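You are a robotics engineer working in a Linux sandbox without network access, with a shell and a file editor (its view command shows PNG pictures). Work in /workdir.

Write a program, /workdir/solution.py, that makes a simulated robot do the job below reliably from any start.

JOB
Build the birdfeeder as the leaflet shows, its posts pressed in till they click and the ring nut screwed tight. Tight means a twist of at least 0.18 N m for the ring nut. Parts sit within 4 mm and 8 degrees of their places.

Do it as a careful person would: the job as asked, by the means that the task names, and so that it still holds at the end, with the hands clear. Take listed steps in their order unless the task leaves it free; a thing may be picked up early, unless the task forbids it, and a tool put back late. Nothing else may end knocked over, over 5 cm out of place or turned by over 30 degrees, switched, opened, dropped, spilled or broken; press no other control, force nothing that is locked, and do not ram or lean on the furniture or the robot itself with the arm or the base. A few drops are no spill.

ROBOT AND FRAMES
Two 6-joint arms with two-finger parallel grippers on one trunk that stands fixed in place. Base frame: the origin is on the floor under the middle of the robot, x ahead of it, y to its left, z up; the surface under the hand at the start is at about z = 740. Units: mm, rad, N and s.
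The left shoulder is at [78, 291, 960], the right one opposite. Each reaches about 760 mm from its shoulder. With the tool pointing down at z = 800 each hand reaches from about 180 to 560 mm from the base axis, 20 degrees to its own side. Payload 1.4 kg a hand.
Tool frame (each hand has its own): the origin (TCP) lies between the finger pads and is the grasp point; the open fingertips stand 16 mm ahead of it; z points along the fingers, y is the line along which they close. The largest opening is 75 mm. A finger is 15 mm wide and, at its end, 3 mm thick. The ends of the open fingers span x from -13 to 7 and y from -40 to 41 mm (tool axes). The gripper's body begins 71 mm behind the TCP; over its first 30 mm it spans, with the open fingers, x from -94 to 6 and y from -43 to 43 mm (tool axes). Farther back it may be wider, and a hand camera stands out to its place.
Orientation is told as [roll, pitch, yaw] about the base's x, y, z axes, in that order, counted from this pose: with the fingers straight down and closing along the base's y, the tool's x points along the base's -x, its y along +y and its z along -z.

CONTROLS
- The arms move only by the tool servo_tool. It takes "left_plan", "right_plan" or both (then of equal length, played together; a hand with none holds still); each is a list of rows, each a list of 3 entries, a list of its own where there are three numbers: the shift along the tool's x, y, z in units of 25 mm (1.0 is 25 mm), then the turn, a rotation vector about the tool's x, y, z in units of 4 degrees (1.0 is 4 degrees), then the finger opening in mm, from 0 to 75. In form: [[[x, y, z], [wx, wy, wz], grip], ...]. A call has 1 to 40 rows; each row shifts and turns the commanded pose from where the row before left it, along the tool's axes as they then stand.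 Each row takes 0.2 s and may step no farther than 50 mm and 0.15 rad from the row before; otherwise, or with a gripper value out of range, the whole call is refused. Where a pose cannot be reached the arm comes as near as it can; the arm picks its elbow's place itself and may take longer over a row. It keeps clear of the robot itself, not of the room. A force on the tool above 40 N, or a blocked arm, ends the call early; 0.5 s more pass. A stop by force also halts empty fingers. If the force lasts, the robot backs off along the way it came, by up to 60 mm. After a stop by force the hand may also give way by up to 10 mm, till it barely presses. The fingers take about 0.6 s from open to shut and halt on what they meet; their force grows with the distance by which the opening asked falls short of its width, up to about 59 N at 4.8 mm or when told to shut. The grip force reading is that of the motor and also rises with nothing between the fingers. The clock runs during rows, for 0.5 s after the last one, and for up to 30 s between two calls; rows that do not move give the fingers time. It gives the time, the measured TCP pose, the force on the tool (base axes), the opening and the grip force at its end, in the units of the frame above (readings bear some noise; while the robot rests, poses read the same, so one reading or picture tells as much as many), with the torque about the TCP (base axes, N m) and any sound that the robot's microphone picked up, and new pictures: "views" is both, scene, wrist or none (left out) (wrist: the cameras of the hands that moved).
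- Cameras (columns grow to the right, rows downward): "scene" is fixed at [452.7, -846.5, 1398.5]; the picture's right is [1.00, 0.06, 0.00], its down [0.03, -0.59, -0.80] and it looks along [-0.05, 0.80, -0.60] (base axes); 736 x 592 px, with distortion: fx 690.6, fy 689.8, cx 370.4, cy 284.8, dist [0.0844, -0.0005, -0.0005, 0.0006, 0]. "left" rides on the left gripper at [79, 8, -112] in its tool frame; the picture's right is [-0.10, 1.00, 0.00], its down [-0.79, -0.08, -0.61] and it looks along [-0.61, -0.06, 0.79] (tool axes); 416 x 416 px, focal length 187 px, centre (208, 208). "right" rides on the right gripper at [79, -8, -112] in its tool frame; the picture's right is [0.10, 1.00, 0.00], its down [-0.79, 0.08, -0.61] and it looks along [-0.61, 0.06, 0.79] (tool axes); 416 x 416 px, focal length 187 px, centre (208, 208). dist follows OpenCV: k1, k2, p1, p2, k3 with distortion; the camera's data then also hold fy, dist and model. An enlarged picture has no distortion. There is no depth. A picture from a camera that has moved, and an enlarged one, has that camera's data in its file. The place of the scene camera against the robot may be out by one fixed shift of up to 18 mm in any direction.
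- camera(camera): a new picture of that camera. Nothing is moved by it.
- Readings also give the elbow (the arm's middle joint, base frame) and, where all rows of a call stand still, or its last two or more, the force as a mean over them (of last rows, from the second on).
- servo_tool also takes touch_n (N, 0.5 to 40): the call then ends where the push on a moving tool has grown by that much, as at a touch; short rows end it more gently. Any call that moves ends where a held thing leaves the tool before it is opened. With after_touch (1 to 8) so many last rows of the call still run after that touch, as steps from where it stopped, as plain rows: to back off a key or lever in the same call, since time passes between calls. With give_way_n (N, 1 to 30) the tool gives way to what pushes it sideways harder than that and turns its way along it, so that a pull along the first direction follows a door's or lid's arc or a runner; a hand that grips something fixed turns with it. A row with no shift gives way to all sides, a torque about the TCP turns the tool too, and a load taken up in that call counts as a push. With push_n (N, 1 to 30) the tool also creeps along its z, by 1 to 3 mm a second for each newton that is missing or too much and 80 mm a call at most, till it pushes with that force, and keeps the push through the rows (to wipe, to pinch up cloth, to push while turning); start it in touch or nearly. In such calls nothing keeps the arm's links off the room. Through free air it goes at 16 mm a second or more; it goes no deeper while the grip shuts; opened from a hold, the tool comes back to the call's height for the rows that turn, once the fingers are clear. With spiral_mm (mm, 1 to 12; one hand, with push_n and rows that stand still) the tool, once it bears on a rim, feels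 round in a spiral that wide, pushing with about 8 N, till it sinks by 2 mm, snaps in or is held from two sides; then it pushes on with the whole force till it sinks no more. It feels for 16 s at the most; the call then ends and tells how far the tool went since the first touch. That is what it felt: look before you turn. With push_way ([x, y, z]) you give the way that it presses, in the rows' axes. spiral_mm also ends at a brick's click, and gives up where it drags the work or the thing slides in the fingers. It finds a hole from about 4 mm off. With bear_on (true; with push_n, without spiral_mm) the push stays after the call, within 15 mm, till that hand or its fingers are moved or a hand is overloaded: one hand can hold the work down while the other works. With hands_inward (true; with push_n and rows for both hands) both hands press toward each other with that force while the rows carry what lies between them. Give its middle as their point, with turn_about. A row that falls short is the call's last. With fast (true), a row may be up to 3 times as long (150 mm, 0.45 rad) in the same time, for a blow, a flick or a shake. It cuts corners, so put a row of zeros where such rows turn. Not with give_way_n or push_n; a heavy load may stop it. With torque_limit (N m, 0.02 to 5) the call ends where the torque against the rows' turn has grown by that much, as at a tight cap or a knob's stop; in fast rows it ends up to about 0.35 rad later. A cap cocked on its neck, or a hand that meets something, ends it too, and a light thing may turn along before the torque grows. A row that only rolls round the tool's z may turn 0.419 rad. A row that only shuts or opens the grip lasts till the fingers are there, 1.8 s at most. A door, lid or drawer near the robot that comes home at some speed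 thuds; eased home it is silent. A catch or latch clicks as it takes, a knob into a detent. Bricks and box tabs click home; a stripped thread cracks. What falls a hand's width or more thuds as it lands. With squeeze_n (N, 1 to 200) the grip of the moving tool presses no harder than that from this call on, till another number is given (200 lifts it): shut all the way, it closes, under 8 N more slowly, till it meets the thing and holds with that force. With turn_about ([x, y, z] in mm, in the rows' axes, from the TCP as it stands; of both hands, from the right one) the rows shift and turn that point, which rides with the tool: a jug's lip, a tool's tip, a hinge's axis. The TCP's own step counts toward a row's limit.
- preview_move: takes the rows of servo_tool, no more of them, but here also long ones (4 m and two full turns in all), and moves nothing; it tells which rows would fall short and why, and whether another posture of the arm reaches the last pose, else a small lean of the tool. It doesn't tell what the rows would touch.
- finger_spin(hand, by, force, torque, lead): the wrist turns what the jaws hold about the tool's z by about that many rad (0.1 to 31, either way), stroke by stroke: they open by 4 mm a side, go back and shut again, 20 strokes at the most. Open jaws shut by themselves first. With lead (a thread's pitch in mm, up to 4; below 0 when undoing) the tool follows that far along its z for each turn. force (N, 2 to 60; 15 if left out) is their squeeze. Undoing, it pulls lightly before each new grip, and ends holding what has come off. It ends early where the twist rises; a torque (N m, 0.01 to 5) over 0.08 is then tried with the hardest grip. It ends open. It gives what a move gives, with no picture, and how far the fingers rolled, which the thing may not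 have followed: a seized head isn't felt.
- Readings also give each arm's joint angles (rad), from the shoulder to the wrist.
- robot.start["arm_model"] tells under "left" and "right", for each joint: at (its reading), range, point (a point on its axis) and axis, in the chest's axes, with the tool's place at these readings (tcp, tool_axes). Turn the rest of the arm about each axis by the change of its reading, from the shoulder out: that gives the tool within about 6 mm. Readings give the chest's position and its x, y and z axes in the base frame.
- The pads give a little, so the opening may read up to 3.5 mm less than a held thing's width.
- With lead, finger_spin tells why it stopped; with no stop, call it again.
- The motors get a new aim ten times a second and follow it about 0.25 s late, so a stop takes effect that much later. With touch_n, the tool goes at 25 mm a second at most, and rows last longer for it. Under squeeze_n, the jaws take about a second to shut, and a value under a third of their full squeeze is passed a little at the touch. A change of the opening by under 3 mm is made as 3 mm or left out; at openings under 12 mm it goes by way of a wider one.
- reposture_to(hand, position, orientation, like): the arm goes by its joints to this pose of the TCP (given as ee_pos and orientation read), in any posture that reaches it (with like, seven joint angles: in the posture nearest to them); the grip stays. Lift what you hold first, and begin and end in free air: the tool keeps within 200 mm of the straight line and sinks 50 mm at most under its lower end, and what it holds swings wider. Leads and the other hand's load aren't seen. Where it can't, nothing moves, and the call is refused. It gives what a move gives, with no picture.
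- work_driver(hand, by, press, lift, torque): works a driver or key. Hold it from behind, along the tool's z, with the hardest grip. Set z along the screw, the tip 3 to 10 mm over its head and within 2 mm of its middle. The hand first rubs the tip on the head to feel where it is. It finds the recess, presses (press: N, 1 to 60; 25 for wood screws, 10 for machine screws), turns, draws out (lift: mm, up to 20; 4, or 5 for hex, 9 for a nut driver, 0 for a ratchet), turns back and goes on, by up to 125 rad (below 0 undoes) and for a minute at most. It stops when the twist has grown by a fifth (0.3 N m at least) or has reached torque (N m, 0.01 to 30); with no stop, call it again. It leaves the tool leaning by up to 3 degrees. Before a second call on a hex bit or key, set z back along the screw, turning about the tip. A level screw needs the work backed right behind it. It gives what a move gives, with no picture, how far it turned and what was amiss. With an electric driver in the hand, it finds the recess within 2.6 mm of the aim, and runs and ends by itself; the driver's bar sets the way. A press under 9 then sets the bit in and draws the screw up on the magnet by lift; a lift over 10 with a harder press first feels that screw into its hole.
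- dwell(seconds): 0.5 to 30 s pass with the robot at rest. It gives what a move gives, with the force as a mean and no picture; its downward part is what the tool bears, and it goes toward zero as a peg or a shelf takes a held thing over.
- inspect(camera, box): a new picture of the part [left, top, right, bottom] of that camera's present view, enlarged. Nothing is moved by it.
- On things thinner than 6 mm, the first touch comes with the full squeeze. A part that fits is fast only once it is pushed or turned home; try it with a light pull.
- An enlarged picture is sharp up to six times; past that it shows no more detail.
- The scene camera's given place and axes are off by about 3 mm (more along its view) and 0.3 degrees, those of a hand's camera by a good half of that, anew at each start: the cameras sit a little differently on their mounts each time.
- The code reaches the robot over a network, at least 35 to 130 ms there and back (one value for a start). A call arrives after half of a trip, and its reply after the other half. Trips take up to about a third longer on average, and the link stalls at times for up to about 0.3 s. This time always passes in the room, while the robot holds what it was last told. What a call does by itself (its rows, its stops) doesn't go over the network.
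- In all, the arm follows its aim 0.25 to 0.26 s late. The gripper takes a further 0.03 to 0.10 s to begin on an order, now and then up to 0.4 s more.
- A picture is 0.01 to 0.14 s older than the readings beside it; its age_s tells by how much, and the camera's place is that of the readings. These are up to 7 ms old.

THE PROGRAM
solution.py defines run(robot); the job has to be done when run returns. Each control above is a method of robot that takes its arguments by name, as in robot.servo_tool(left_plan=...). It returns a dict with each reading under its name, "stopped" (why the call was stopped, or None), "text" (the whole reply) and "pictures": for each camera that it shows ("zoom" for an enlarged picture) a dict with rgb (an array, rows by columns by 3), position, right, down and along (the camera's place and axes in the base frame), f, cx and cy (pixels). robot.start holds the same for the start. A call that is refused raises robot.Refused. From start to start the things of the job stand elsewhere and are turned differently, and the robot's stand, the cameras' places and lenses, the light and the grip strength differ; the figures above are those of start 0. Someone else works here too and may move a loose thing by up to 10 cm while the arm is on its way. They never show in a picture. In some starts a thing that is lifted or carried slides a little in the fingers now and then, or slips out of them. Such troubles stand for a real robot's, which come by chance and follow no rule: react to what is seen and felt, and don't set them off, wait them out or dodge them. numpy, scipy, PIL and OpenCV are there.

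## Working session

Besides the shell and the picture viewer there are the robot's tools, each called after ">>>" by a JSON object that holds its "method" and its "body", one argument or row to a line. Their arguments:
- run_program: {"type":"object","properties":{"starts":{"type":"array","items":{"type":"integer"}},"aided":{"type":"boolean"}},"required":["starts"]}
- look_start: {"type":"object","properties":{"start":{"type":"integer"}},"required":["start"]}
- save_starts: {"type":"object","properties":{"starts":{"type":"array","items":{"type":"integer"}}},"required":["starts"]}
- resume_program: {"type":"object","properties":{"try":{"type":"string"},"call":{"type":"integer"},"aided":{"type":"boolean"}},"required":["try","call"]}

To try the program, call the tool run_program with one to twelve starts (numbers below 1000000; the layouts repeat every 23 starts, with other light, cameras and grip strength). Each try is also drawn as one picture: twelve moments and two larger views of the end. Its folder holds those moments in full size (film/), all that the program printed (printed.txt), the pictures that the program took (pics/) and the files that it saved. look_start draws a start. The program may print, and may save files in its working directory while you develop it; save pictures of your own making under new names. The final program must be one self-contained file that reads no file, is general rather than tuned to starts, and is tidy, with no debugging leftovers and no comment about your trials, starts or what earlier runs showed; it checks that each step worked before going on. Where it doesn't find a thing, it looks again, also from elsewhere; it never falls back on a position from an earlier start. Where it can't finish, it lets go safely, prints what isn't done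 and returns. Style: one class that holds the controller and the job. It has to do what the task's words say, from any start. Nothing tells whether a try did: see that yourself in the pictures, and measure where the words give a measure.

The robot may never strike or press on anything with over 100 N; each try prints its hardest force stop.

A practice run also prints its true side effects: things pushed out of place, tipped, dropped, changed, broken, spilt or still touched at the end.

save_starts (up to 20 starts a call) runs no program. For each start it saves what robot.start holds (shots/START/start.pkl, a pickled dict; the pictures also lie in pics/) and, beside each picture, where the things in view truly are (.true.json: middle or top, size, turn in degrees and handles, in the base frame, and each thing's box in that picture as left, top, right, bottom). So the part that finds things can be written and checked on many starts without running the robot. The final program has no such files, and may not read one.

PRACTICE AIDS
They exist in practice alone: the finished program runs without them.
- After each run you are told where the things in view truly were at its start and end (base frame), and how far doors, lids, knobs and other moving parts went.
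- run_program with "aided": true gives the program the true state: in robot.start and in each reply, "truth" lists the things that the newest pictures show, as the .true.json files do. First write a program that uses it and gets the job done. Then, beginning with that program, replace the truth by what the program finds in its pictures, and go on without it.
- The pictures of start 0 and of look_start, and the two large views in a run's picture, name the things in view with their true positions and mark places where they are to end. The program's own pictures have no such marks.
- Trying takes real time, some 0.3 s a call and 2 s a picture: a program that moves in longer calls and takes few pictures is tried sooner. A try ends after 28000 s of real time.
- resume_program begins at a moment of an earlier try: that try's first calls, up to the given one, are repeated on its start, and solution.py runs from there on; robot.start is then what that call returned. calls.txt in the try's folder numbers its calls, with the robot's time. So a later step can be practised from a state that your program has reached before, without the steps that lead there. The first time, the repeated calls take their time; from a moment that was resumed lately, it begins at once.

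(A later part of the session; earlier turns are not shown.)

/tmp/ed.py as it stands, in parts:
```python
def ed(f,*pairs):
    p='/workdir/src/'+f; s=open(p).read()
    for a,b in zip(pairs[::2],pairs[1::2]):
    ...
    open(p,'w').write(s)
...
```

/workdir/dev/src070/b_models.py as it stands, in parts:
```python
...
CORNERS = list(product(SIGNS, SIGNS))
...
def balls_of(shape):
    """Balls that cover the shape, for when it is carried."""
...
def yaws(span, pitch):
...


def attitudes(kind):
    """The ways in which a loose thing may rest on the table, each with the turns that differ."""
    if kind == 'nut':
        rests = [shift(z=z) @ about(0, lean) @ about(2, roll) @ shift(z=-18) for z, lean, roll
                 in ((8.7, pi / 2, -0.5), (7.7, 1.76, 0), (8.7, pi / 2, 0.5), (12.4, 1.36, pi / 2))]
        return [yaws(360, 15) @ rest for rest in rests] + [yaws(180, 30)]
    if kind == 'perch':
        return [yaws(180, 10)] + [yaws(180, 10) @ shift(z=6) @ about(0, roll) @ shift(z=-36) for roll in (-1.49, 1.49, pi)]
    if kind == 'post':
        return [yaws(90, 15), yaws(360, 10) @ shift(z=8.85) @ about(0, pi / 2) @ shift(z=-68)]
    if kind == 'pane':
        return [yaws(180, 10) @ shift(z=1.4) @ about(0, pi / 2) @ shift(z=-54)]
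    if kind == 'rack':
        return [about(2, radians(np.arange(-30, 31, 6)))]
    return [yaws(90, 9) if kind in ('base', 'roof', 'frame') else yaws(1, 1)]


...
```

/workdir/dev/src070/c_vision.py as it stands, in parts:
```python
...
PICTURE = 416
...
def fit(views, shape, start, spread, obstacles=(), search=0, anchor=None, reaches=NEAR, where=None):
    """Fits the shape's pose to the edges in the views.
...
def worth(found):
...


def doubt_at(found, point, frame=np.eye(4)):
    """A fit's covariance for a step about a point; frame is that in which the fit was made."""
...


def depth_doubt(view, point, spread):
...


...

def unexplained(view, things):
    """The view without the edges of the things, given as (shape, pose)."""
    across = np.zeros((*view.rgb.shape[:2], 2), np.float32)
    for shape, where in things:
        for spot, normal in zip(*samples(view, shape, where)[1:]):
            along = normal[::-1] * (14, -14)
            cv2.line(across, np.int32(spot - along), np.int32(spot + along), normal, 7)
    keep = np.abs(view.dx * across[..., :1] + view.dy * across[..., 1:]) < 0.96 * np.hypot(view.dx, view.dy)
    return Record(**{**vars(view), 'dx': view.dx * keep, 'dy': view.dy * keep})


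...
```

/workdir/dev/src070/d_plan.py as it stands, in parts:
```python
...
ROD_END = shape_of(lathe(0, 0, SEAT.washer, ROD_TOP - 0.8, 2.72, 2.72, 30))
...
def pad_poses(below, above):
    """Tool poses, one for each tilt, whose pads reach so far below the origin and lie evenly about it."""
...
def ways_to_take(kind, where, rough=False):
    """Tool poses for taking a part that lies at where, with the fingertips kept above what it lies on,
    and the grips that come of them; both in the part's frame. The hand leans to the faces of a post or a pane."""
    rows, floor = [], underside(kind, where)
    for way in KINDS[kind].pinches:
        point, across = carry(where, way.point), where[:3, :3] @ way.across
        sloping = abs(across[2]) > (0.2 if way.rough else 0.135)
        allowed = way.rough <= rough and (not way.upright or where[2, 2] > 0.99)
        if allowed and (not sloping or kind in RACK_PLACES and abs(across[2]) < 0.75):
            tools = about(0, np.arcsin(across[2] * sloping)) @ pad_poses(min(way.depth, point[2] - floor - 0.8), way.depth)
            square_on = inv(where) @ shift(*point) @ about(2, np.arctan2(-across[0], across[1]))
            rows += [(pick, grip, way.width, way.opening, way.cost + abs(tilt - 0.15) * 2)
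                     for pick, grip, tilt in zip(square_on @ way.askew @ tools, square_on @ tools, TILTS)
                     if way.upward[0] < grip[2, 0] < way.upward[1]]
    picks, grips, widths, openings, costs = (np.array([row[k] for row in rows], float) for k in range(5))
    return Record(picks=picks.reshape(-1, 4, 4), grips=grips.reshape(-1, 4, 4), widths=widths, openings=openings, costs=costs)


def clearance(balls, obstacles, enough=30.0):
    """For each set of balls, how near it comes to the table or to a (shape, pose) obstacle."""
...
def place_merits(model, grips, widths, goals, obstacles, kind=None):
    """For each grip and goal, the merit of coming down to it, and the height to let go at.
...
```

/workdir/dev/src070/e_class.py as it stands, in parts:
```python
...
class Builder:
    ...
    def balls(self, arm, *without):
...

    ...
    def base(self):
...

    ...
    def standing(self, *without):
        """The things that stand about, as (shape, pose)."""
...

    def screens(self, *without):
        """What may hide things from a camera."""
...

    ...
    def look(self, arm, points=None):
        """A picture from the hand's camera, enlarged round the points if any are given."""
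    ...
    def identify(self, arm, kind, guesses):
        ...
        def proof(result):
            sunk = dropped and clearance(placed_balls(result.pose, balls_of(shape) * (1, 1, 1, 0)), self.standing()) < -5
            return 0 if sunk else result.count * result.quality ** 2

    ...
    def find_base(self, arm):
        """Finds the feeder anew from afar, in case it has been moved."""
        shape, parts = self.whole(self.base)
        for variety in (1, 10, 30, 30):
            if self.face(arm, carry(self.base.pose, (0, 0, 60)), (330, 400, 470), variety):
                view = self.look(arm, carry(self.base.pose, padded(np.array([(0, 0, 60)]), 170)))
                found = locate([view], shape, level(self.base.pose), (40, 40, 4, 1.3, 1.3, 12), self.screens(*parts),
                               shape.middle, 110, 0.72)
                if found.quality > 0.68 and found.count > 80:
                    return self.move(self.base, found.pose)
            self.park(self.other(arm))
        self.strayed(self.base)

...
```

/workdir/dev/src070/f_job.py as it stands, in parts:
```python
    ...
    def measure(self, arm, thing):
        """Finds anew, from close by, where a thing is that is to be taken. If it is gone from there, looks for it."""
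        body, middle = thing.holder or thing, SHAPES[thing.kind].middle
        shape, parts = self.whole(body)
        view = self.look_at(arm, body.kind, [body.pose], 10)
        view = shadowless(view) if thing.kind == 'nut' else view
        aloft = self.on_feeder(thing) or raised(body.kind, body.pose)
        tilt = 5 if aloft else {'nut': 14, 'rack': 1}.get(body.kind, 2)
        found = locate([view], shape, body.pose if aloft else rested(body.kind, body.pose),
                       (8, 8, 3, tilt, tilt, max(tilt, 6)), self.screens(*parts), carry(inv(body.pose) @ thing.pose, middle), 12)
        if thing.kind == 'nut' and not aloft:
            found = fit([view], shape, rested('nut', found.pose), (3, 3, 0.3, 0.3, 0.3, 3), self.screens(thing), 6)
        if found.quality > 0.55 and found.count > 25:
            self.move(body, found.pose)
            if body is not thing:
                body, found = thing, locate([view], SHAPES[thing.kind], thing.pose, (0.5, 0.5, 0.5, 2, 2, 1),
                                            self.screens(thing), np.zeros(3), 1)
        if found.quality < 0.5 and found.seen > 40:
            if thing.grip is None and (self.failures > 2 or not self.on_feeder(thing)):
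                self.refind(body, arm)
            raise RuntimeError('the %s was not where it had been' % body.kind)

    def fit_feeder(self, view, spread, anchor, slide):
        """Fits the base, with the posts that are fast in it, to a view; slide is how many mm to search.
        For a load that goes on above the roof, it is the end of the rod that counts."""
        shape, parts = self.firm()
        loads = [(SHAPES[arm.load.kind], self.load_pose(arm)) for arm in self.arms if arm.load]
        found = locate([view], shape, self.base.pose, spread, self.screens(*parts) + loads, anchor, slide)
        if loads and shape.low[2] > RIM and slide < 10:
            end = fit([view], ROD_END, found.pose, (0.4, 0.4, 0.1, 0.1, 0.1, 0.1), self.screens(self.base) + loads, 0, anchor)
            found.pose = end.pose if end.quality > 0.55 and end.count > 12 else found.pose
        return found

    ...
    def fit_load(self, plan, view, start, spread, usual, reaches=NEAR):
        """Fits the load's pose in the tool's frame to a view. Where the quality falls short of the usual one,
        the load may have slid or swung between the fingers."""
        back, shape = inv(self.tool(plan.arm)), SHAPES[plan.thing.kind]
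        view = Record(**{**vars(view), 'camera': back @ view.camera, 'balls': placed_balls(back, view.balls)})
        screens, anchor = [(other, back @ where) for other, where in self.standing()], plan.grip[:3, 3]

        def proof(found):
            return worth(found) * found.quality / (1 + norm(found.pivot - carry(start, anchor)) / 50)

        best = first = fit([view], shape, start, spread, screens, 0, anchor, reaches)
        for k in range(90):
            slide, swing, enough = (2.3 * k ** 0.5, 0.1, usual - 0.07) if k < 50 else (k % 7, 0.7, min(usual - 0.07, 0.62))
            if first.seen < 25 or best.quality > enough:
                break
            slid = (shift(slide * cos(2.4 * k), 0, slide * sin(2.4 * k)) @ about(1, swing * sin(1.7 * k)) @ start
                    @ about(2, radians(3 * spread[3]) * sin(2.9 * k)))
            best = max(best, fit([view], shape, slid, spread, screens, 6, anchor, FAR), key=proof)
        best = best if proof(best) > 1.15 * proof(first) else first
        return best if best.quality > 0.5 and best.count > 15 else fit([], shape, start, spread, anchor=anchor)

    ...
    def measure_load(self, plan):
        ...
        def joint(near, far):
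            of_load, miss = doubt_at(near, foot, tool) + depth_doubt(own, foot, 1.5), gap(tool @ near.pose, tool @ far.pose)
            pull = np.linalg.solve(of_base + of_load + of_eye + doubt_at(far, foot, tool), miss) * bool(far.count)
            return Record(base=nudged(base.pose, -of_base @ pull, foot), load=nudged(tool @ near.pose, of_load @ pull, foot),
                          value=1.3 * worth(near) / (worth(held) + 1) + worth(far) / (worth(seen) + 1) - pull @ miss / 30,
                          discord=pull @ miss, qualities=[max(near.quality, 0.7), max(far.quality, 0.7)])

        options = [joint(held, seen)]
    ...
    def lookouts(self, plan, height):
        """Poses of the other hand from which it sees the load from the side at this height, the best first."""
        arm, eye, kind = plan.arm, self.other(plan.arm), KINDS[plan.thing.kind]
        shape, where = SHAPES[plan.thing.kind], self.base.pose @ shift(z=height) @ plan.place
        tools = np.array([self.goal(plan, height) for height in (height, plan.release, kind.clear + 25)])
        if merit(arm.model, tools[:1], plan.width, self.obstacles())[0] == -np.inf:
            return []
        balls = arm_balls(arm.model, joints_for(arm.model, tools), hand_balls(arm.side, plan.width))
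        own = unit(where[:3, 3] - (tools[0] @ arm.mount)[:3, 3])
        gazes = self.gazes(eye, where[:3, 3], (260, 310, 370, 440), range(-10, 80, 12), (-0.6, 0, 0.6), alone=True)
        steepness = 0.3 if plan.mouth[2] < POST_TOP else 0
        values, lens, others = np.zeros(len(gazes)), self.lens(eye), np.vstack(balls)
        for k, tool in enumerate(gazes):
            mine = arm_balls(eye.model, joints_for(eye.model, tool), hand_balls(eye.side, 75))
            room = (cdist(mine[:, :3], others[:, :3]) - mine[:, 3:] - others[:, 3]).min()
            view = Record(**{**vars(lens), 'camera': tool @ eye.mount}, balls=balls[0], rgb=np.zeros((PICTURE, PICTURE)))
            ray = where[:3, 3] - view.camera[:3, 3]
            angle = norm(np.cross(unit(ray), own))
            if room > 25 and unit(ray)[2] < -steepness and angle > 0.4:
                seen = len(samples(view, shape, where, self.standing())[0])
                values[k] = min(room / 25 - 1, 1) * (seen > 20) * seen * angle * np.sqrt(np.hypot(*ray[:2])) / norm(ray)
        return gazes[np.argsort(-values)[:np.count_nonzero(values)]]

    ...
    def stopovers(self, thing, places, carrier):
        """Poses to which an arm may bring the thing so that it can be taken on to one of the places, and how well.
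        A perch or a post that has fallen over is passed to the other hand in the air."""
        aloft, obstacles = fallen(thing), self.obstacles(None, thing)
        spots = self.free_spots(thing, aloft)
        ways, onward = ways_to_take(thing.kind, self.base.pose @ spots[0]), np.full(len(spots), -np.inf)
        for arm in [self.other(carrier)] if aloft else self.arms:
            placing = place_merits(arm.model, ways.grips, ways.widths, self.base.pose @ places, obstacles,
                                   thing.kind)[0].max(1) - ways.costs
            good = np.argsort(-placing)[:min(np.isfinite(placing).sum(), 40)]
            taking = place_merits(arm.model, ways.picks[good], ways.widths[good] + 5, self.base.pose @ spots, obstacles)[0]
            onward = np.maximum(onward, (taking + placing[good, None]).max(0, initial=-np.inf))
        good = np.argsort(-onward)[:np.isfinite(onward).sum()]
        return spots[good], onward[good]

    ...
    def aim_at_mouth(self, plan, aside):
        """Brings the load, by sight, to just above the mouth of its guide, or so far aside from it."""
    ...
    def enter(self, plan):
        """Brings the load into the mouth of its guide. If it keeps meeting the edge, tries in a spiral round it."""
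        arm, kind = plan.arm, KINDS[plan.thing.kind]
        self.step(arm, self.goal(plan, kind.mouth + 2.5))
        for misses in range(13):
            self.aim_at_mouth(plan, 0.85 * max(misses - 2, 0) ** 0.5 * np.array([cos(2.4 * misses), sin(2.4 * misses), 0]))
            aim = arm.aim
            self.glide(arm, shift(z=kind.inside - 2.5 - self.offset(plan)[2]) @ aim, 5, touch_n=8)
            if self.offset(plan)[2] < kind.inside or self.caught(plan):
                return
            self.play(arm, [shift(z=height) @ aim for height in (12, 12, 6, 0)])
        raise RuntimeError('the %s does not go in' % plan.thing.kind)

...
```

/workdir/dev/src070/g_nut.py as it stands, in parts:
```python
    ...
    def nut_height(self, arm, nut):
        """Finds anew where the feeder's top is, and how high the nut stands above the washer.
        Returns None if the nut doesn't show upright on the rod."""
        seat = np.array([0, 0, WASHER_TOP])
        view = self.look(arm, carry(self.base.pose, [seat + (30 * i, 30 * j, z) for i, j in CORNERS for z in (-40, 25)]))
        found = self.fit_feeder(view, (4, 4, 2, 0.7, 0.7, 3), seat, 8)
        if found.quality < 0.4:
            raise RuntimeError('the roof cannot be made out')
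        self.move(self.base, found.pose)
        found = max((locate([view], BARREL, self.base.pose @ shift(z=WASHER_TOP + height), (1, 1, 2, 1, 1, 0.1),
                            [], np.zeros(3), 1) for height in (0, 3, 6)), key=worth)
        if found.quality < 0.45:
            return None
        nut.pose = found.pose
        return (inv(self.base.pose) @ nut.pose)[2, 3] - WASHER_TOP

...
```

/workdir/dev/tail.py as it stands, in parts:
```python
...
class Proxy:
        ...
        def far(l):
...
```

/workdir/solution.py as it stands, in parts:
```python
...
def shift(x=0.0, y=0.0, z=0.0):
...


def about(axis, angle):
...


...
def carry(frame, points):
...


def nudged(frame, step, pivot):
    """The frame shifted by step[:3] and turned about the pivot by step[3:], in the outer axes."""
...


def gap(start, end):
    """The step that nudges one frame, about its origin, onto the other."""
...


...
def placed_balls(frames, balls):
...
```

```bash
cd /workdir && cp solution.py /tmp/before.py && python3 - <<'E'
exec(open('/workdir/dev/ed.py').read())
ed('b_models.py',
"        return [yaws(180, 10)] + [yaws(180, 10) @ shift(z=6) @ about(0, roll) @ shift(z=-36) for roll in (-1.49, 1.49, pi)]",
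"        return [yaws(180, 10)] + [yaws(180, 10) @ shift(z=6) @ about(0, roll) @ shift(z=-36)\n                                  for roll in (-1.49, 1.49, pi)]")
ed('c_vision.py',"\n\n\n\ndef unexplained","\n\n\ndef unexplained")
ed('d_plan.py',
"            tools = about(0, np.arcsin(across[2] * sloping)) @ pad_poses(min(way.depth, point[2] - floor - 0.8), way.depth)",
"            tools = (about(0, np.arcsin(across[2] * sloping))\n                     @ pad_poses(min(way.depth, point[2] - floor - 0.8), way.depth))",
"    return Record(picks=picks.reshape(-1, 4, 4), grips=grips.reshape(-1, 4, 4), widths=widths, openings=openings, costs=costs)",
"    return Record(picks=picks.reshape(-1, 4, 4), grips=grips.reshape(-1, 4, 4), widths=widths, openings=openings,\n                  costs=costs)")
ed('e_class.py',
"            sunk = dropped and clearance(placed_balls(result.pose, balls_of(shape) * (1, 1, 1, 0)), self.standing()) < -5",
"            sunk = dropped and clearance(placed_balls(result.pose, balls_of(shape) * (1, 1, 1, 0)),\n                                         self.standing()) < -5")
ed('f_job.py',
"                       (8, 8, 3, tilt, tilt, max(tilt, 6)), self.screens(*parts), carry(inv(body.pose) @ thing.pose, middle), 12)",
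"                       (8, 8, 3, tilt, tilt, max(tilt, 6)), self.screens(*parts),\n                       carry(inv(body.pose) @ thing.pose, middle), 12)",
"            end = fit([view], ROD_END, found.pose, (0.4, 0.4, 0.1, 0.1, 0.1, 0.1), self.screens(self.base) + loads, 0, anchor)",
"            end = fit([view], ROD_END, found.pose, (0.4, 0.4, 0.1, 0.1, 0.1, 0.1),\n                      self.screens(self.base) + loads, 0, anchor)",
"            slide, swing, enough = (2.3 * k ** 0.5, 0.1, usual - 0.07) if k < 50 else (k % 7, 0.7, min(usual - 0.07, 0.62))",
"            slide, swing, enough = ((2.3 * k ** 0.5, 0.1, usual - 0.07) if k < 50\n                                    else (k % 7, 0.7, min(usual - 0.07, 0.62)))",
"            of_load, miss = doubt_at(near, foot, tool) + depth_doubt(own, foot, 1.5), gap(tool @ near.pose, tool @ far.pose)",
"            of_load, miss = (doubt_at(near, foot, tool) + depth_doubt(own, foot, 1.5),\n                             gap(tool @ near.pose, tool @ far.pose))",
"            return Record(base=nudged(base.pose, -of_base @ pull, foot), load=nudged(tool @ near.pose, of_load @ pull, foot),\n                          value=1.3 * worth(near) / (worth(held) + 1) + worth(far) / (worth(seen) + 1) - pull @ miss / 30,",
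"            return Record(base=nudged(base.pose, -of_base @ pull, foot),\n                          load=nudged(tool @ near.pose, of_load @ pull, foot),\n                          value=(1.3 * worth(near) / (worth(held) + 1) + worth(far) / (worth(seen) + 1)\n                                 - pull @ miss / 30),",
"            view = Record(**{**vars(lens), 'camera': tool @ eye.mount}, balls=balls[0], rgb=np.zeros((PICTURE, PICTURE)))",
"            view = Record(**{**vars(lens), 'camera': tool @ eye.mount}, balls=balls[0],\n                          rgb=np.zeros((PICTURE, PICTURE)))",
"            taking = place_merits(arm.model, ways.picks[good], ways.widths[good] + 5, self.base.pose @ spots, obstacles)[0]",
"            taking = place_merits(arm.model, ways.picks[good], ways.widths[good] + 5, self.base.pose @ spots,\n                                  obstacles)[0]",
"            self.aim_at_mouth(plan, 0.85 * max(misses - 2, 0) ** 0.5 * np.array([cos(2.4 * misses), sin(2.4 * misses), 0]))",
"            self.aim_at_mouth(plan, 0.85 * max(misses - 2, 0) ** 0.5\n                              * np.array([cos(2.4 * misses), sin(2.4 * misses), 0]))")
ed('g_nut.py',
"        view = self.look(arm, carry(self.base.pose, [seat + (30 * i, 30 * j, z) for i, j in CORNERS for z in (-40, 25)]))",
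"        view = self.look(arm, carry(self.base.pose,\n                                    [seat + (30 * i, 30 * j, z) for i, j in CORNERS for z in (-40, 25)]))")
E
./build.sh && python3 - <<'E'
import ast
a,b=(ast.dump(ast.parse(open(f).read())) for f in ('/tmp/before.py','/workdir/solution.py'))
print(a==b, max(len(l.rstrip('\n')) for l in open('/workdir/solution.py')))
E
grep -n -B3 -A2 '^# -----' solution.py | head -70; cp -r src dev/src071; cp solution.py dev/solution071.py; df -h /workdir | tail -1; du -sh runs
```

```text
2379 solution.py
True 120
20-TABLE = 740.0
21-
22-
23:# ---------------------------------------------------------------- poses
24-
25-def shift(x=0.0, y=0.0, z=0.0):
--
96-    return pose(picture['position'], axes.as_rotvec())
97-
98-
99:# ---------------------------------------------------------------- arms
100-
101-LOW = np.array([-2.583, -1.536, 0.4, -1.536, 0.035, -2.059])
--
196-                           in zip(links(model, joints), ARM + (tool_balls,))], -2)
197-
198-
199:# ---------------------------------------------------------------- shapes
200-
201-SIGNS = (-1, 1)
--
475-    return 150 < point[0] < 800 and abs(point[1]) < 650
476-
477-
478:# ---------------------------------------------------------------- pictures
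479-
480-PICTURE = 416
--
831-        yield shift(*(a + b) / 2) @ about(2, np.arctan2(y, x)) @ about(1, np.arccos(z)) @ shift(z=-slide)
832-
833-
834:# ---------------------------------------------------------------- planning
835-
836-HOVER, FARTHEST, RIM_OPENING, STROKE_OPENING, TWIST = 50, 595, 38.0, 50.0, 0.36
--
1076-    return None
1077-
1078-
1079:# ---------------------------------------------------------------- the job
1080-
1081-class GivenUp(Exception):
/dev/vda        252G   32G   50G  40% /
31G	runs
```

>>> {"method": "run_program", "body": {
  "starts": [113,114,116,117,118,119,120,121,122,123,124,125]
}}

```text
start 113: the program ran to its end; ended at 1591 s after 1032 calls; force stops 0; side effects: none; picture: runs/071_start113/film.png
truly, at the start (base frame, mm): birdfeeder base middle [471.0, -54.0, 851.0], turned -84.0 degrees; seed cone middle [595.0, 156.0, 761.0], turned -79.0 degrees; amber pane middle [523.0, -283.0, 798.0], turned -90.0 degrees; bird perch middle [307.0, -247.0, 761.0], turned 129.0 degrees; amber pane middle [523.0, -407.0, 798.0], turned -90.0 degrees; bird perch middle [331.0, -417.0, 761.0], turned -73.0 degrees; amber pane middle [471.0, -283.0, 798.0], turned -90.0 degrees; bird perch middle [289.0, -6.0, 761.0], turned 57.0 degrees; amber pane middle [471.0, -407.0, 798.0], turned -90.0 degrees; bird perch middle [664.0, -359.0, 761.0], turned 49.0 degrees; jelly cup middle [481.0, 185.0, 753.0], turned 21.0 degrees; jelly cup middle [645.0, 2.0, 753.0], turned 108.0 degrees; top frame middle [364.0, 276.0, 746.0], turned 82.0 degrees; birdfeeder roof middle [560.0, 359.0, 773.0], turned 16.0 degrees; roof washer middle [520.0, 118.0, 742.0], turned -60.0 degrees; corner post middle [580.0, -240.0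, 812.0], turned -90.0 degrees
truly, at the end (base frame, mm): birdfeeder base middle [468.0, -55.0, 851.0], turned -85.0 degrees; seed cone middle [469.0, -55.0, 769.0], turned -88.0 degrees; amber pane middle [424.0, -60.0, 818.0], turned -85.0 degrees; amber pane middle [473.0, -100.0, 818.0], turned 5.0 degrees; bird perch middle [477.0, -162.0, 769.0], turned 5.0 degrees; amber pane middle [465.0, -11.0, 818.0], turned -175.0 degrees; bird perch middle [575.0, -46.0, 769.0], turned 95.0 degrees; amber pane middle [513.0, -51.0, 818.0], turned 95.0 degrees; bird perch middle [362.0, -65.0, 769.0], turned 94.0 degrees; jelly cup middle [397.0, -141.0, 761.0], turned -33.0 degrees; jelly cup middle [383.0, 16.0, 761.0], turned 127.0 degrees; birdfeeder roof middle [469.0, -56.0, 913.0], turned 8.0 degrees; roof washer middle [469.0, -56.0, 948.0], turned -98.0 degrees; corner post middle [517.0, -96.0, 816.0], turned 4.0 degrees; corner post middle [509.0, -7.0, 816.0], turned -85.0 degrees; corner post middle [428.0, -104.0, 816.0], turned -85.0 degrees
The birdfeeder is built.

start 114: the program ran to its end; ended at 1532 s after 1004 calls; force stops 0; side effects: none; picture: runs/071_start114/film.png
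truly, at the start (base frame, mm): birdfeeder base middle [506.0, 144.0, 851.0], turned 91.0 degrees; seed cone middle [301.0, 299.0, 761.0], turned 76.0 degrees; amber pane middle [473.0, -83.0, 798.0], turned -90.0 degrees; bird perch middle [244.0, -199.0, 761.0], turned 45.0 degrees; amber pane middle [473.0, -207.0, 798.0], turned -90.0 degrees; bird perch middle [363.0, -357.0, 746.0], turned -16.0 degrees; amber pane middle [421.0, -83.0, 798.0], turned -90.0 degrees; bird perch middle [294.0, -30.0, 761.0], turned -134.0 degrees; amber pane middle [421.0, -207.0, 798.0], turned -90.0 degrees; bird perch middle [478.0, -373.0, 761.0], turned -146.0 degrees; jelly cup middle [564.0, 395.0, 753.0], turned -159.0 degrees; jelly cup middle [277.0, 64.0, 753.0], turned -108.0 degrees; top frame middle [398.0, 572.0, 746.0], turned 31.0 degrees; birdfeeder roof middle [609.0, 538.0, 773.0], turned 3.0 degrees; roof washer middle [578.0, 317.0, 742.0], turned 106.0 degrees; corner post middle [530.0, -40.0, 812.0], turned -90.0 degrees
truly, at the end (base frame, mm): birdfeeder base middle [469.0, 146.0, 851.0], turned 88.0 degrees; amber pane middle [471.0, 192.0, 818.0], turned -2.0 degrees; bird perch middle [362.0, 150.0, 769.0], turned 88.0 degrees; bird perch middle [472.0, 253.0, 769.0], turned -2.0 degrees; bird perch middle [576.0, 143.0, 769.0], turned -92.0 degrees; bird perch middle [465.0, 40.0, 769.0], turned 178.0 degrees; jelly cup middle [549.0, 223.0, 761.0], turned 17.0 degrees; birdfeeder roof middle [470.0, 146.0, 913.0], turned -2.0 degrees; roof washer middle [469.0, 146.0, 948.0], turned 117.0 degrees; corner post middle [516.0, 190.0, 816.0], turned 179.0 degrees; corner post middle [426.0, 193.0, 816.0], turned -92.0 degrees; ring nut middle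 [469.0, 146.0, 973.0], turned -45.0 degrees; parts holder middle [425.0, -145.0, 749.0], turned -90.0 degrees
Setback: the left arm was stopped on its way.
The birdfeeder is built.

start 116: the program ran to its end; ended at 1576 s after 1059 calls; force stops 0; side effects: none; picture: runs/071_start116/film.png
truly, at the start (base frame, mm): birdfeeder base middle [513.0, 71.0, 851.0], turned -102.0 degrees; seed cone middle [531.0, 294.0, 761.0], turned -78.0 degrees; amber pane middle [523.0, -183.0, 798.0], turned -90.0 degrees; bird perch middle [415.0, -94.0, 761.0], turned -174.0 degrees; amber pane middle [523.0, -307.0, 798.0], turned -90.0 degrees; bird perch middle [513.0, -497.0, 761.0], turned 49.0 degrees; amber pane middle [471.0, -183.0, 798.0], turned -90.0 degrees; bird perch middle [651.0, -195.0, 761.0], turned 116.0 degrees; amber pane middle [471.0, -307.0, 798.0], turned -90.0 degrees; bird perch middle [315.0, -86.0, 761.0], turned -103.0 degrees; jelly cup middle [318.0, 60.0, 753.0], turned 82.0 degrees; jelly cup middle [390.0, 266.0, 753.0], turned 48.0 degrees; top frame middle [362.0, 489.0, 746.0], turned -22.0 degrees; birdfeeder roof middle [603.0, 452.0, 773.0], turned 88.0 degrees; roof washer middle [329.0, 297.0, 742.0], turned 50.0 degrees; corner post middle [580.0, -140.0, 812.0], turned -90.0 degrees
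truly, at the end (base frame, mm): birdfeeder base middle [477.0, 77.0, 851.0], turned -105.0 degrees; seed cone middle [477.0, 77.0, 769.0], turned -93.0 degrees; bird perch middle [504.0, 180.0, 769.0], turned 165.0 degrees; amber pane middle [434.0, 88.0, 818.0], turned -105.0 degrees; bird perch middle [450.0, -26.0, 769.0], turned -15.0 degrees; amber pane middle [488.0, 120.0, 818.0], turned -15.0 degrees; bird perch middle [373.0, 105.0, 769.0], turned -105.0 degrees; bird perch middle [580.0, 50.0, 769.0], turned -105.0 degrees; jelly cup middle [380.0, 21.0, 761.0], turned -158.0 degrees; jelly cup middle [420.0, 174.0, 761.0], turned 48.0 degrees; birdfeeder roof middle [478.0, 77.0, 913.0], turned 74.0 degrees; roof washer middle [477.0, 77.0, 948.0], turned 37.0 degrees; corner post middle [422.0, 45.0, 816.0], turned -15.0 degrees; corner post middle [445.0, 132.0, 816.0], turned -104.0 degrees; corner post middle [532.0, 109.0, 816.0], turned -15.0 degrees; ring nut middle [477.0, 77.0, 973.0], turned 72.0 degrees
The birdfeeder is built.

start 117: the program ran to its end; ended at 1566 s after 1056 calls; force stops 0; side effects: none; picture: runs/071_start117/film.png
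truly, at the start (base frame, mm): birdfeeder base middle [464.0, 138.0, 851.0], turned 79.0 degrees; seed cone middle [528.0, 373.0, 761.0], turned -154.0 degrees; amber pane middle [473.0, -83.0, 798.0], turned -90.0 degrees; bird perch middle [262.0, -297.0, 761.0], turned 49.0 degrees; amber pane middle [473.0, -207.0, 798.0], turned -90.0 degrees; bird perch middle [665.0, -298.0, 761.0], turned 84.0 degrees; amber pane middle [421.0, -83.0, 798.0], turned -90.0 degrees; bird perch middle [261.0, -111.0, 761.0], turned -34.0 degrees; amber pane middle [421.0, -207.0, 798.0], turned -90.0 degrees; bird perch middle [268.0, 27.0, 761.0], turned 43.0 degrees; jelly cup middle [233.0, 116.0, 753.0], turned 2.0 degrees; jelly cup middle [407.0, 349.0, 753.0], turned -97.0 degrees; top frame middle [292.0, 463.0, 746.0], turned 171.0 degrees; birdfeeder roof middle [525.0, 542.0, 773.0], turned -102.0 degrees; roof washer middle [263.0, 173.0, 742.0], turned -168.0 degrees; corner post middle [530.0, -40.0, 812.0], turned -90.0 degrees
truly, at the end (base frame, mm): birdfeeder base middle [467.0, 137.0, 851.0], turned 79.0 degrees; amber pane middle [423.0, 146.0, 818.0], turned -101.0 degrees; amber pane middle [457.0, 94.0, 818.0], turned 169.0 degrees; bird perch middle [362.0, 158.0, 769.0], turned -101.0 degrees; amber pane middle [475.0, 182.0, 818.0], turned -11.0 degrees; bird perch middle [446.0, 33.0, 769.0], turned -11.0 degrees; amber pane middle [511.0, 128.0, 818.0], turned -101.0 degrees; bird perch middle [571.0, 116.0, 769.0], turned 79.0 degrees; jelly cup middle [404.0, 230.0, 761.0], turned 50.0 degrees; birdfeeder roof middle [466.0, 137.0, 913.0], turned 169.0 degrees; roof washer middle [467.0, 137.0, 948.0], turned 106.0 degrees; corner post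 middle [520.0, 173.0, 816.0], turned 169.0 degrees; corner post middle [431.0, 190.0, 816.0], turned -101.0 degrees; corner post middle [414.0, 102.0, 816.0], turned -11.0 degrees; corner post middle [502.0, 85.0, 816.0], turned -11.0 degrees; ring nut middle [467.0, 137.0, 973.0], turned -48.0 degrees
Setback: the perch cannot be held over its place.
The birdfeeder is built.

start 118: the program ran to its end; ended at 1542 s after 1013 calls; force stops 0; side effects: none; picture: runs/071_start118/film.png
truly, at the start (base frame, mm): birdfeeder base middle [440.0, 4.0, 851.0], turned 178.0 degrees; seed cone middle [614.0, 95.0, 761.0], turned -104.0 degrees; amber pane middle [473.0, -233.0, 798.0], turned -90.0 degrees; bird perch middle [627.0, -221.0, 761.0], turned 79.0 degrees; amber pane middle [473.0, -357.0, 798.0], turned -90.0 degrees; bird perch middle [617.0, -455.0, 761.0], turned 180.0 degrees; amber pane middle [421.0, -233.0, 798.0], turned -90.0 degrees; bird perch middle [442.0, -510.0, 761.0], turned 17.0 degrees; amber pane middle [421.0, -357.0, 798.0], turned -90.0 degrees; bird perch middle [275.0, -488.0, 761.0], turned 140.0 degrees; jelly cup middle [609.0, -74.0, 753.0], turned 143.0 degrees; jelly cup middle [298.0, 194.0, 753.0], turned 105.0 degrees; top frame middle [311.0, 375.0, 746.0], turned 95.0 degrees; birdfeeder roof middle [607.0, 387.0, 773.0], turned 65.0 degrees; roof washer middle [372.0, 216.0, 742.0], turned 47.0 degrees; corner post middle [530.0, -190.0, 812.0], turned -90.0 degrees
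truly, at the end (base frame, mm): birdfeeder base middle [444.0, 0.0, 851.0], turned 178.0 degrees; seed cone middle [444.0, -1.0, 769.0], turned -127.0 degrees; amber pane middle [443.0, -45.0, 818.0], turned 178.0 degrees; bird perch middle [337.0, 3.0, 769.0], turned 88.0 degrees; amber pane middle [399.0, 1.0, 818.0], turned 88.0 degrees; bird perch middle [447.0, 107.0, 769.0], turned 178.0 degrees; amber pane middle [488.0, -1.0, 818.0], turned -91.0 degrees; bird perch middle [551.0, -3.0, 769.0], turned 88.0 degrees; amber pane middle [445.0, 45.0, 818.0], turned -1.0 degrees; bird perch middle [440.0, -107.0, 769.0], turned 178.0 degrees; jelly cup middle [367.0, 81.0, 761.0], turned 54.0 degrees; birdfeeder roof middle [445.0, -1.0, 913.0], turned -92.0 degrees; roof washer middle [444.0, -1.0, 948.0], turned -47.0 degrees; corner post middle [398.0, -44.0, 816.0], turned -91.0 degrees; corner post middle [488.0, -47.0, 816.0], turned -2.0 degrees; corner post middle [490.0, 43.0, 816.0], turned -93.0 degrees
Setback: the roof does not sit well.
The birdfeeder is built.

start 119: the program ran to its end; ended at 1598 s after 1083 calls; force stops 0; side effects: none; picture: runs/071_start119/film.png
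truly, at the start (base frame, mm): birdfeeder base middle [453.0, 140.0, 851.0], turned -83.0 degrees; seed cone middle [557.0, 351.0, 761.0], turned -43.0 degrees; amber pane middle [423.0, -83.0, 798.0], turned -90.0 degrees; bird perch middle [211.0, -45.0, 761.0], turned -50.0 degrees; amber pane middle [423.0, -207.0, 798.0], turned -90.0 degrees; bird perch middle [207.0, -197.0, 761.0], turned 93.0 degrees; amber pane middle [371.0, -83.0, 798.0], turned -90.0 degrees; bird perch middle [259.0, 170.0, 761.0], turned -116.0 degrees; amber pane middle [371.0, -207.0, 798.0], turned -90.0 degrees; bird perch middle [335.0, -327.0, 761.0], turned -20.0 degrees; jelly cup middle [187.0, 223.0, 753.0], turned -131.0 degrees; jelly cup middle [233.0, 65.0, 753.0], turned -65.0 degrees; top frame middle [332.0, 550.0, 746.0], turned -47.0 degrees; birdfeeder roof middle [571.0, 543.0, 773.0], turned -156.0 degrees; roof washer middle [358.0, 323.0, 742.0], turned 63.0 degrees; corner post middle [480.0, -40.0, 812.0], turned -90.0 degrees
truly, at the end (base frame, mm): birdfeeder base middle [459.0, 138.0, 851.0], turned -84.0 degrees; amber pane middle [415.0, 134.0, 818.0], turned -84.0 degrees; bird perch middle [449.0, 244.0, 769.0], turned 5.0 degrees; amber pane middle [464.0, 93.0, 818.0], turned -174.0 degrees; bird perch middle [353.0, 127.0, 769.0], turned 96.0 degrees; bird perch middle [566.0, 149.0, 769.0], turned -84.0 degrees; amber pane middle [455.0, 182.0, 818.0], turned 6.0 degrees; jelly cup middle [374.0, 208.0, 761.0], turned -79.0 degrees; jelly cup middle [389.0, 52.0, 761.0], turned -120.0 degrees; birdfeeder roof middle [460.0, 137.0, 913.0], turned -175.0 degrees; roof washer middle [460.0, 137.0, 948.0], turned -24.0 degrees; corner post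 middle [500.0, 187.0, 816.0], turned -175.0 degrees; corner post middle [410.0, 178.0, 816.0], turned -175.0 degrees; corner post middle [419.0, 89.0, 816.0], turned -84.0 degrees; corner post middle [509.0, 97.0, 816.0], turned 6.0 degrees; ring nut middle [460.0, 137.0, 973.0], turned -41.0 degrees
The birdfeeder is built.

start 120: the program ran to its end; ended at 1680 s after 1084 calls; force stops 0; side effects: none; picture: runs/071_start120/film.png
truly, at the start (base frame, mm): birdfeeder base middle [430.0, 62.0, 851.0], turned 95.0 degrees; seed cone middle [621.0, 207.0, 761.0], turned -121.0 degrees; amber pane middle [480.0, -178.0, 798.0], turned -91.0 degrees; bird perch middle [607.0, 53.0, 761.0], turned 102.0 degrees; amber pane middle [478.0, -302.0, 798.0], turned -91.0 degrees; bird perch middle [629.0, -185.0, 761.0], turned -95.0 degrees; amber pane middle [428.0, -178.0, 798.0], turned -91.0 degrees; bird perch middle [331.0, -108.0, 761.0], turned 28.0 degrees; amber pane middle [426.0, -302.0, 798.0], turned -91.0 degrees; bird perch middle [398.0, -402.0, 761.0], turned -5.0 degrees; jelly cup middle [643.0, -36.0, 753.0], turned -176.0 degrees; jelly cup middle [463.0, 251.0, 753.0], turned 58.0 degrees; top frame middle [395.0, 468.0, 746.0], turned -90.0 degrees; birdfeeder roof middle [685.0, 387.0, 773.0], turned 56.0 degrees; roof washer middle [269.0, 102.0, 742.0], turned 79.0 degrees; corner post middle [538.0, -136.0, 812.0], turned -91.0 degrees
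truly, at the end (base frame, mm): birdfeeder base middle [438.0, 67.0, 851.0], turned 92.0 degrees; seed cone middle [438.0, 66.0, 769.0], turned -115.0 degrees; amber pane middle [436.0, 111.0, 818.0], turned 2.0 degrees; bird perch middle [434.0, 174.0, 769.0], turned -178.0 degrees; amber pane middle [393.0, 65.0, 818.0], turned -88.0 degrees; bird perch middle [331.0, 62.0, 769.0], turned -88.0 degrees; amber pane middle [483.0, 69.0, 818.0], turned -88.0 degrees; bird perch middle [544.0, 71.0, 769.0], turned -87.0 degrees; amber pane middle [439.0, 22.0, 818.0], turned -178.0 degrees; bird perch middle [442.0, -40.0, 769.0], turned 2.0 degrees; jelly cup middle [514.0, 148.0, 761.0], turned 113.0 degrees; jelly cup middle [520.0, -10.0, 761.0], turned -165.0 degrees; birdfeeder roof middle [439.0, 67.0, 913.0], turned 1.0 degrees; roof washer middle [438.0, 66.0, 948.0], turned 109.0 degrees; corner post middle [481.0, 113.0, 816.0], turned -178.0 degrees; corner post middle [394.0, 20.0, 816.0], turned -87.0 degrees
The birdfeeder is built.

start 121: the program ran to its end; ended at 1466 s after 975 calls; force stops 0; side effects: none; picture: runs/071_start121/film.png
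truly, at the start (base frame, mm): birdfeeder base middle [479.0, -10.0, 851.0], turned 91.0 degrees; seed cone middle [426.0, 209.0, 761.0], turned -15.0 degrees; amber pane middle [473.0, -233.0, 798.0], turned -90.0 degrees; bird perch middle [630.0, -496.0, 761.0], turned 118.0 degrees; amber pane middle [473.0, -357.0, 798.0], turned -90.0 degrees; bird perch middle [264.0, -448.0, 761.0], turned -13.0 degrees; amber pane middle [421.0, -233.0, 798.0], turned -90.0 degrees; bird perch middle [658.0, -347.0, 761.0], turned -81.0 degrees; amber pane middle [421.0, -357.0, 798.0], turned -90.0 degrees; bird perch middle [492.0, -507.0, 761.0], turned -121.0 degrees; jelly cup middle [554.0, 166.0, 753.0], turned -107.0 degrees; jelly cup middle [244.0, 68.0, 753.0], turned -40.0 degrees; top frame middle [333.0, 448.0, 746.0], turned -90.0 degrees; birdfeeder roof middle [589.0, 342.0, 773.0], turned -164.0 degrees; roof washer middle [330.0, 144.0, 742.0], turned -100.0 degrees; corner post middle [530.0, -190.0, 812.0], turned -90.0 degrees
truly, at the end (base frame, mm): birdfeeder base middle [482.0, -12.0, 851.0], turned 91.0 degrees; amber pane middle [437.0, -13.0, 818.0], turned -89.0 degrees; bird perch middle [481.0, 95.0, 769.0], turned -179.0 degrees; amber pane middle [483.0, -57.0, 818.0], turned 1.0 degrees; bird perch middle [484.0, -118.0, 769.0], turned 1.0 degrees; amber pane middle [527.0, -11.0, 818.0], turned -89.0 degrees; bird perch middle [375.0, -14.0, 769.0], turned 91.0 degrees; amber pane middle [482.0, 34.0, 818.0], turned 1.0 degrees; bird perch middle [589.0, -10.0, 769.0], turned -89.0 degrees; jelly cup middle [560.0, 69.0, 761.0], turned -140.0 degrees; jelly cup middle [562.0, -90.0, 761.0], turned -38.0 degrees; birdfeeder roof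 middle [483.0, -12.0, 913.0], turned -178.0 degrees; roof washer middle [483.0, -12.0, 948.0], turned -23.0 degrees; corner post middle [528.0, -56.0, 816.0], turned 1.0 degrees; corner post middle [436.0, 32.0, 816.0], turned -89.0 degrees; corner post middle [526.0, 34.0, 816.0], turned -90.0 degrees
The birdfeeder is built.

start 122: the program ran to its end; ended at 1584 s after 1001 calls; force stops 0; side effects: none; picture: runs/071_start122/film.png
truly, at the start (base frame, mm): birdfeeder base middle [350.0, 23.0, 851.0], turned -91.0 degrees; seed cone middle [559.0, 175.0, 761.0], turned -175.0 degrees; amber pane middle [453.0, -221.0, 798.0], turned -88.0 degrees; bird perch middle [619.0, -354.0, 761.0], turned -72.0 degrees; amber pane middle [458.0, -345.0, 798.0], turned -88.0 degrees; bird perch middle [352.0, -356.0, 765.0], turned -88.0 degrees; amber pane middle [401.0, -222.0, 798.0], turned -88.0 degrees; bird perch middle [280.0, -174.0, 761.0], turned 56.0 degrees; amber pane middle [406.0, -346.0, 798.0], turned -88.0 degrees; bird perch middle [242.0, -327.0, 761.0], turned -81.0 degrees; jelly cup middle [569.0, -94.0, 753.0], turned 18.0 degrees; jelly cup middle [354.0, 199.0, 753.0], turned -95.0 degrees; top frame middle [308.0, 368.0, 746.0], turned 133.0 degrees; birdfeeder roof middle [618.0, 351.0, 773.0], turned 99.0 degrees; roof washer middle [494.0, 221.0, 742.0], turned 118.0 degrees; corner post middle [509.0, -176.0, 812.0], turned -88.0 degrees
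truly, at the end (base frame, mm): birdfeeder base middle [353.0, 35.0, 851.0], turned -94.0 degrees; seed cone middle [353.0, 35.0, 769.0], turned 167.0 degrees; amber pane middle [350.0, -9.0, 818.0], turned 176.0 degrees; bird perch middle [247.0, 42.0, 769.0], turned 86.0 degrees; amber pane middle [308.0, 39.0, 818.0], turned 86.0 degrees; amber pane middle [356.0, 80.0, 818.0], turned 177.0 degrees; bird perch middle [359.0, 143.0, 769.0], turned -4.0 degrees; amber pane middle [398.0, 32.0, 818.0], turned 86.0 degrees; bird perch middle [346.0, -71.0, 769.0], turned -4.0 degrees; jelly cup middle [268.0, -38.0, 761.0], turned 1.0 degrees; jelly cup middle [279.0, 121.0, 761.0], turned -130.0 degrees; birdfeeder roof middle [353.0, 34.0, 913.0], turned -4.0 degrees; roof washer middle [353.0, 35.0, 948.0], turned 175.0 degrees; corner post middle [311.0, 83.0, 816.0], turned -4.0 degrees; corner post middle [395.0, -12.0, 816.0], turned -94.0 degrees; corner post middle [401.0, 77.0, 816.0], turned -3.0 degrees
The birdfeeder is built.

start 123: the program ran to its end; ended at 1551 s after 982 calls; force stops 0; side effects: none; picture: runs/071_start123/film.png
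truly, at the start (base frame, mm): birdfeeder base middle [450.0, 31.0, 851.0], turned -98.0 degrees; seed cone middle [521.0, 257.0, 761.0], turned 84.0 degrees; amber pane middle [515.0, -195.0, 798.0], turned -92.0 degrees; bird perch middle [273.0, -85.0, 761.0], turned 61.0 degrees; amber pane middle [510.0, -319.0, 798.0], turned -92.0 degrees; bird perch middle [278.0, -211.0, 761.0], turned 86.0 degrees; amber pane middle [463.0, -193.0, 798.0], turned -92.0 degrees; bird perch middle [263.0, 55.0, 761.0], turned 66.0 degrees; amber pane middle [458.0, -317.0, 798.0], turned -92.0 degrees; bird perch middle [329.0, -374.0, 761.0], turned 101.0 degrees; jelly cup middle [271.0, 173.0, 753.0], turned 8.0 degrees; jelly cup middle [358.0, 204.0, 753.0], turned -118.0 degrees; top frame middle [304.0, 397.0, 746.0], turned -9.0 degrees; birdfeeder roof middle [505.0, 429.0, 773.0], turned -154.0 degrees; roof washer middle [384.0, 271.0, 742.0], turned 107.0 degrees; corner post middle [574.0, -154.0, 812.0], turned -92.0 degrees
truly, at the end (base frame, mm): birdfeeder base middle [451.0, 28.0, 851.0], turned -99.0 degrees; amber pane middle [444.0, -16.0, 818.0], turned 171.0 degrees; amber pane middle [407.0, 36.0, 818.0], turned -99.0 degrees; bird perch middle [468.0, 133.0, 769.0], turned 171.0 degrees; amber pane middle [457.0, 73.0, 818.0], turned 170.0 degrees; bird perch middle [557.0, 11.0, 769.0], turned 81.0 degrees; bird perch middle [345.0, 46.0, 769.0], turned -100.0 degrees; jelly cup middle [360.0, -37.0, 761.0], turned 135.0 degrees; jelly cup middle [385.0, 118.0, 761.0], turned 143.0 degrees; birdfeeder roof middle [450.0, 29.0, 913.0], turned 170.0 degrees; roof washer middle [450.0, 28.0, 948.0], turned 128.0 degrees; corner post middle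 [399.0, -9.0, 816.0], turned -9.0 degrees; corner post middle [414.0, 80.0, 816.0], turned -99.0 degrees; corner post middle [502.0, 65.0, 816.0], turned -9.0 degrees; corner post middle [488.0, -23.0, 816.0], turned -9.0 degrees; ring nut middle [451.0, 28.0, 973.0], turned -76.0 degrees
Setback: the base was not where it had been.
The birdfeeder is built.

start 124: the program ran to its end; ended at 1532 s after 988 calls; force stops 0; side effects: none; picture: runs/071_start124/film.png
truly, at the start (base frame, mm): birdfeeder base middle [418.0, -60.0, 851.0], turned 175.0 degrees; seed cone middle [404.0, 134.0, 761.0], turned 75.0 degrees; amber pane middle [473.0, -283.0, 798.0], turned -90.0 degrees; bird perch middle [431.0, -509.0, 761.0], turned 41.0 degrees; amber pane middle [473.0, -407.0, 798.0], turned -90.0 degrees; bird perch middle [737.0, -428.0, 761.0], turned 159.0 degrees; amber pane middle [421.0, -283.0, 798.0], turned -90.0 degrees; bird perch middle [247.0, -154.0, 761.0], turned -87.0 degrees; amber pane middle [421.0, -407.0, 798.0], turned -90.0 degrees; bird perch middle [249.0, -311.0, 761.0], turned 57.0 degrees; jelly cup middle [286.0, 180.0, 753.0], turned -159.0 degrees; jelly cup middle [577.0, 127.0, 753.0], turned -162.0 degrees; top frame middle [334.0, 298.0, 746.0], turned -12.0 degrees; birdfeeder roof middle [548.0, 335.0, 773.0], turned -142.0 degrees; roof washer middle [226.0, 76.0, 742.0], turned 91.0 degrees; corner post middle [530.0, -240.0, 812.0], turned -90.0 degrees
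truly, at the end (base frame, mm): birdfeeder base middle [420.0, -58.0, 851.0], turned 175.0 degrees; amber pane middle [376.0, -54.0, 818.0], turned -95.0 degrees; bird perch middle [431.0, 48.0, 769.0], turned -5.0 degrees; amber pane middle [416.0, -103.0, 818.0], turned -5.0 degrees; bird perch middle [314.0, -48.0, 769.0], turned -95.0 degrees; amber pane middle [465.0, -62.0, 818.0], turned -95.0 degrees; bird perch middle [527.0, -69.0, 769.0], turned -96.0 degrees; amber pane middle [425.0, -14.0, 818.0], turned -5.0 degrees; bird perch middle [410.0, -165.0, 769.0], turned -6.0 degrees; jelly cup middle [507.0, 12.0, 761.0], turned 179.0 degrees; jelly cup middle [349.0, 27.0, 761.0], turned -168.0 degrees; birdfeeder roof middle [420.0, -58.0, 913.0], turned 177.0 degrees; roof washer middle [420.0, -59.0, 948.0], turned 43.0 degrees; corner post middle [461.0, -107.0, 816.0], turned -6.0 degrees; corner post middle [469.0, -18.0, 816.0], turned -95.0 degrees; corner post middle [380.0, -9.0, 816.0], turned -95.0 degrees
The birdfeeder is built.

start 125: the program ran to its end; ended at 1495 s after 998 calls; force stops 0; side effects: none; picture: runs/071_start125/film.png
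truly, at the start (base frame, mm): birdfeeder base middle [364.0, 47.0, 851.0], turned -92.0 degrees; seed cone middle [273.0, 245.0, 761.0], turned -45.0 degrees; amber pane middle [473.0, -183.0, 798.0], turned -90.0 degrees; bird perch middle [213.0, -82.0, 761.0], turned -97.0 degrees; amber pane middle [473.0, -307.0, 798.0], turned -90.0 degrees; bird perch middle [650.0, -405.0, 761.0], turned 39.0 degrees; amber pane middle [421.0, -183.0, 798.0], turned -90.0 degrees; bird perch middle [258.0, -316.0, 761.0], turned 80.0 degrees; amber pane middle [421.0, -307.0, 798.0], turned -90.0 degrees; bird perch middle [443.0, -466.0, 746.0], turned -177.0 degrees; jelly cup middle [608.0, 107.0, 753.0], turned 29.0 degrees; jelly cup middle [595.0, -9.0, 753.0], turned 57.0 degrees; top frame middle [420.0, 509.0, 746.0], turned 126.0 degrees; birdfeeder roof middle [634.0, 456.0, 773.0], turned -72.0 degrees; roof washer middle [519.0, 160.0, 742.0], turned 99.0 degrees; corner post middle [530.0, -140.0, 812.0], turned -90.0 degrees
truly, at the end (base frame, mm): birdfeeder base middle [362.0, 46.0, 851.0], turned -92.0 degrees; amber pane middle [363.0, 91.0, 818.0], turned 178.0 degrees; amber pane middle [317.0, 48.0, 818.0], turned 88.0 degrees; bird perch middle [358.0, -62.0, 770.0], turned -2.0 degrees; amber pane middle [406.0, 44.0, 818.0], turned -92.0 degrees; bird perch middle [468.0, 41.0, 769.0], turned 88.0 degrees; amber pane middle [359.0, 1.0, 818.0], turned -2.0 degrees; bird perch middle [366.0, 152.0, 769.0], turned 178.0 degrees; jelly cup middle [286.0, 128.0, 761.0], turned -49.0 degrees; jelly cup middle [280.0, -30.0, 761.0], turned 57.0 degrees; birdfeeder roof middle [361.0, 46.0, 913.0], turned -93.0 degrees; roof washer middle [361.0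, 46.0, 948.0], turned 113.0 degrees; corner post middle [408.0, 89.0, 816.0], turned 178.0 degrees; corner post middle [315.0, 3.0, 816.0], turned -92.0 degrees; corner post middle [405.0, -1.0, 816.0], turned -92.0 degrees; corner post middle [318.0, 92.0, 816.0], turned -2.0 degrees
The birdfeeder is built.
```

```bash
cd /workdir && ls runs/071_start114 runs/071_start114/film && head -5 runs/071_start114/calls.txt | cut -c1-300 && tail -12 runs/071_start114/calls.txt | cut -c1-300; ls runs/071_start114/pics | tail -5
```

```text
runs/071_start114:
calls.txt
film
film.png
pics
printed.txt
solution.py

runs/071_start114/film:
00_0s.png
01_46s.png
02_89s.png
03_146s.png
04_240s.png
05_373s.png
06_518s.png
07_716s.png
08_898s.png
09_1115s.png
10_1307s.png
11_1532s.png
1 3.0 s servo_tool
2 3.1 s inspect
3 5.1 s servo_tool
4 5.1 s inspect
5 9.2 s servo_tool
993 1515.1 s servo_tool
994 1515.9 s servo_tool
995 1516.7 s servo_tool
996 1517.5 s servo_tool
997 1518.2 s servo_tool
998 1519.0 s servo_tool
999 1520.6 s servo_tool
1000 1521.6 s servo_tool
1001 1526.2 s servo_tool
1002 1526.2 s inspect
1003 1528.3 s servo_tool
1004 1531.7 s servo_tool
984_zoom.png
990_zoom.json
990_zoom.png
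996_zoom.json
996_zoom.png
```

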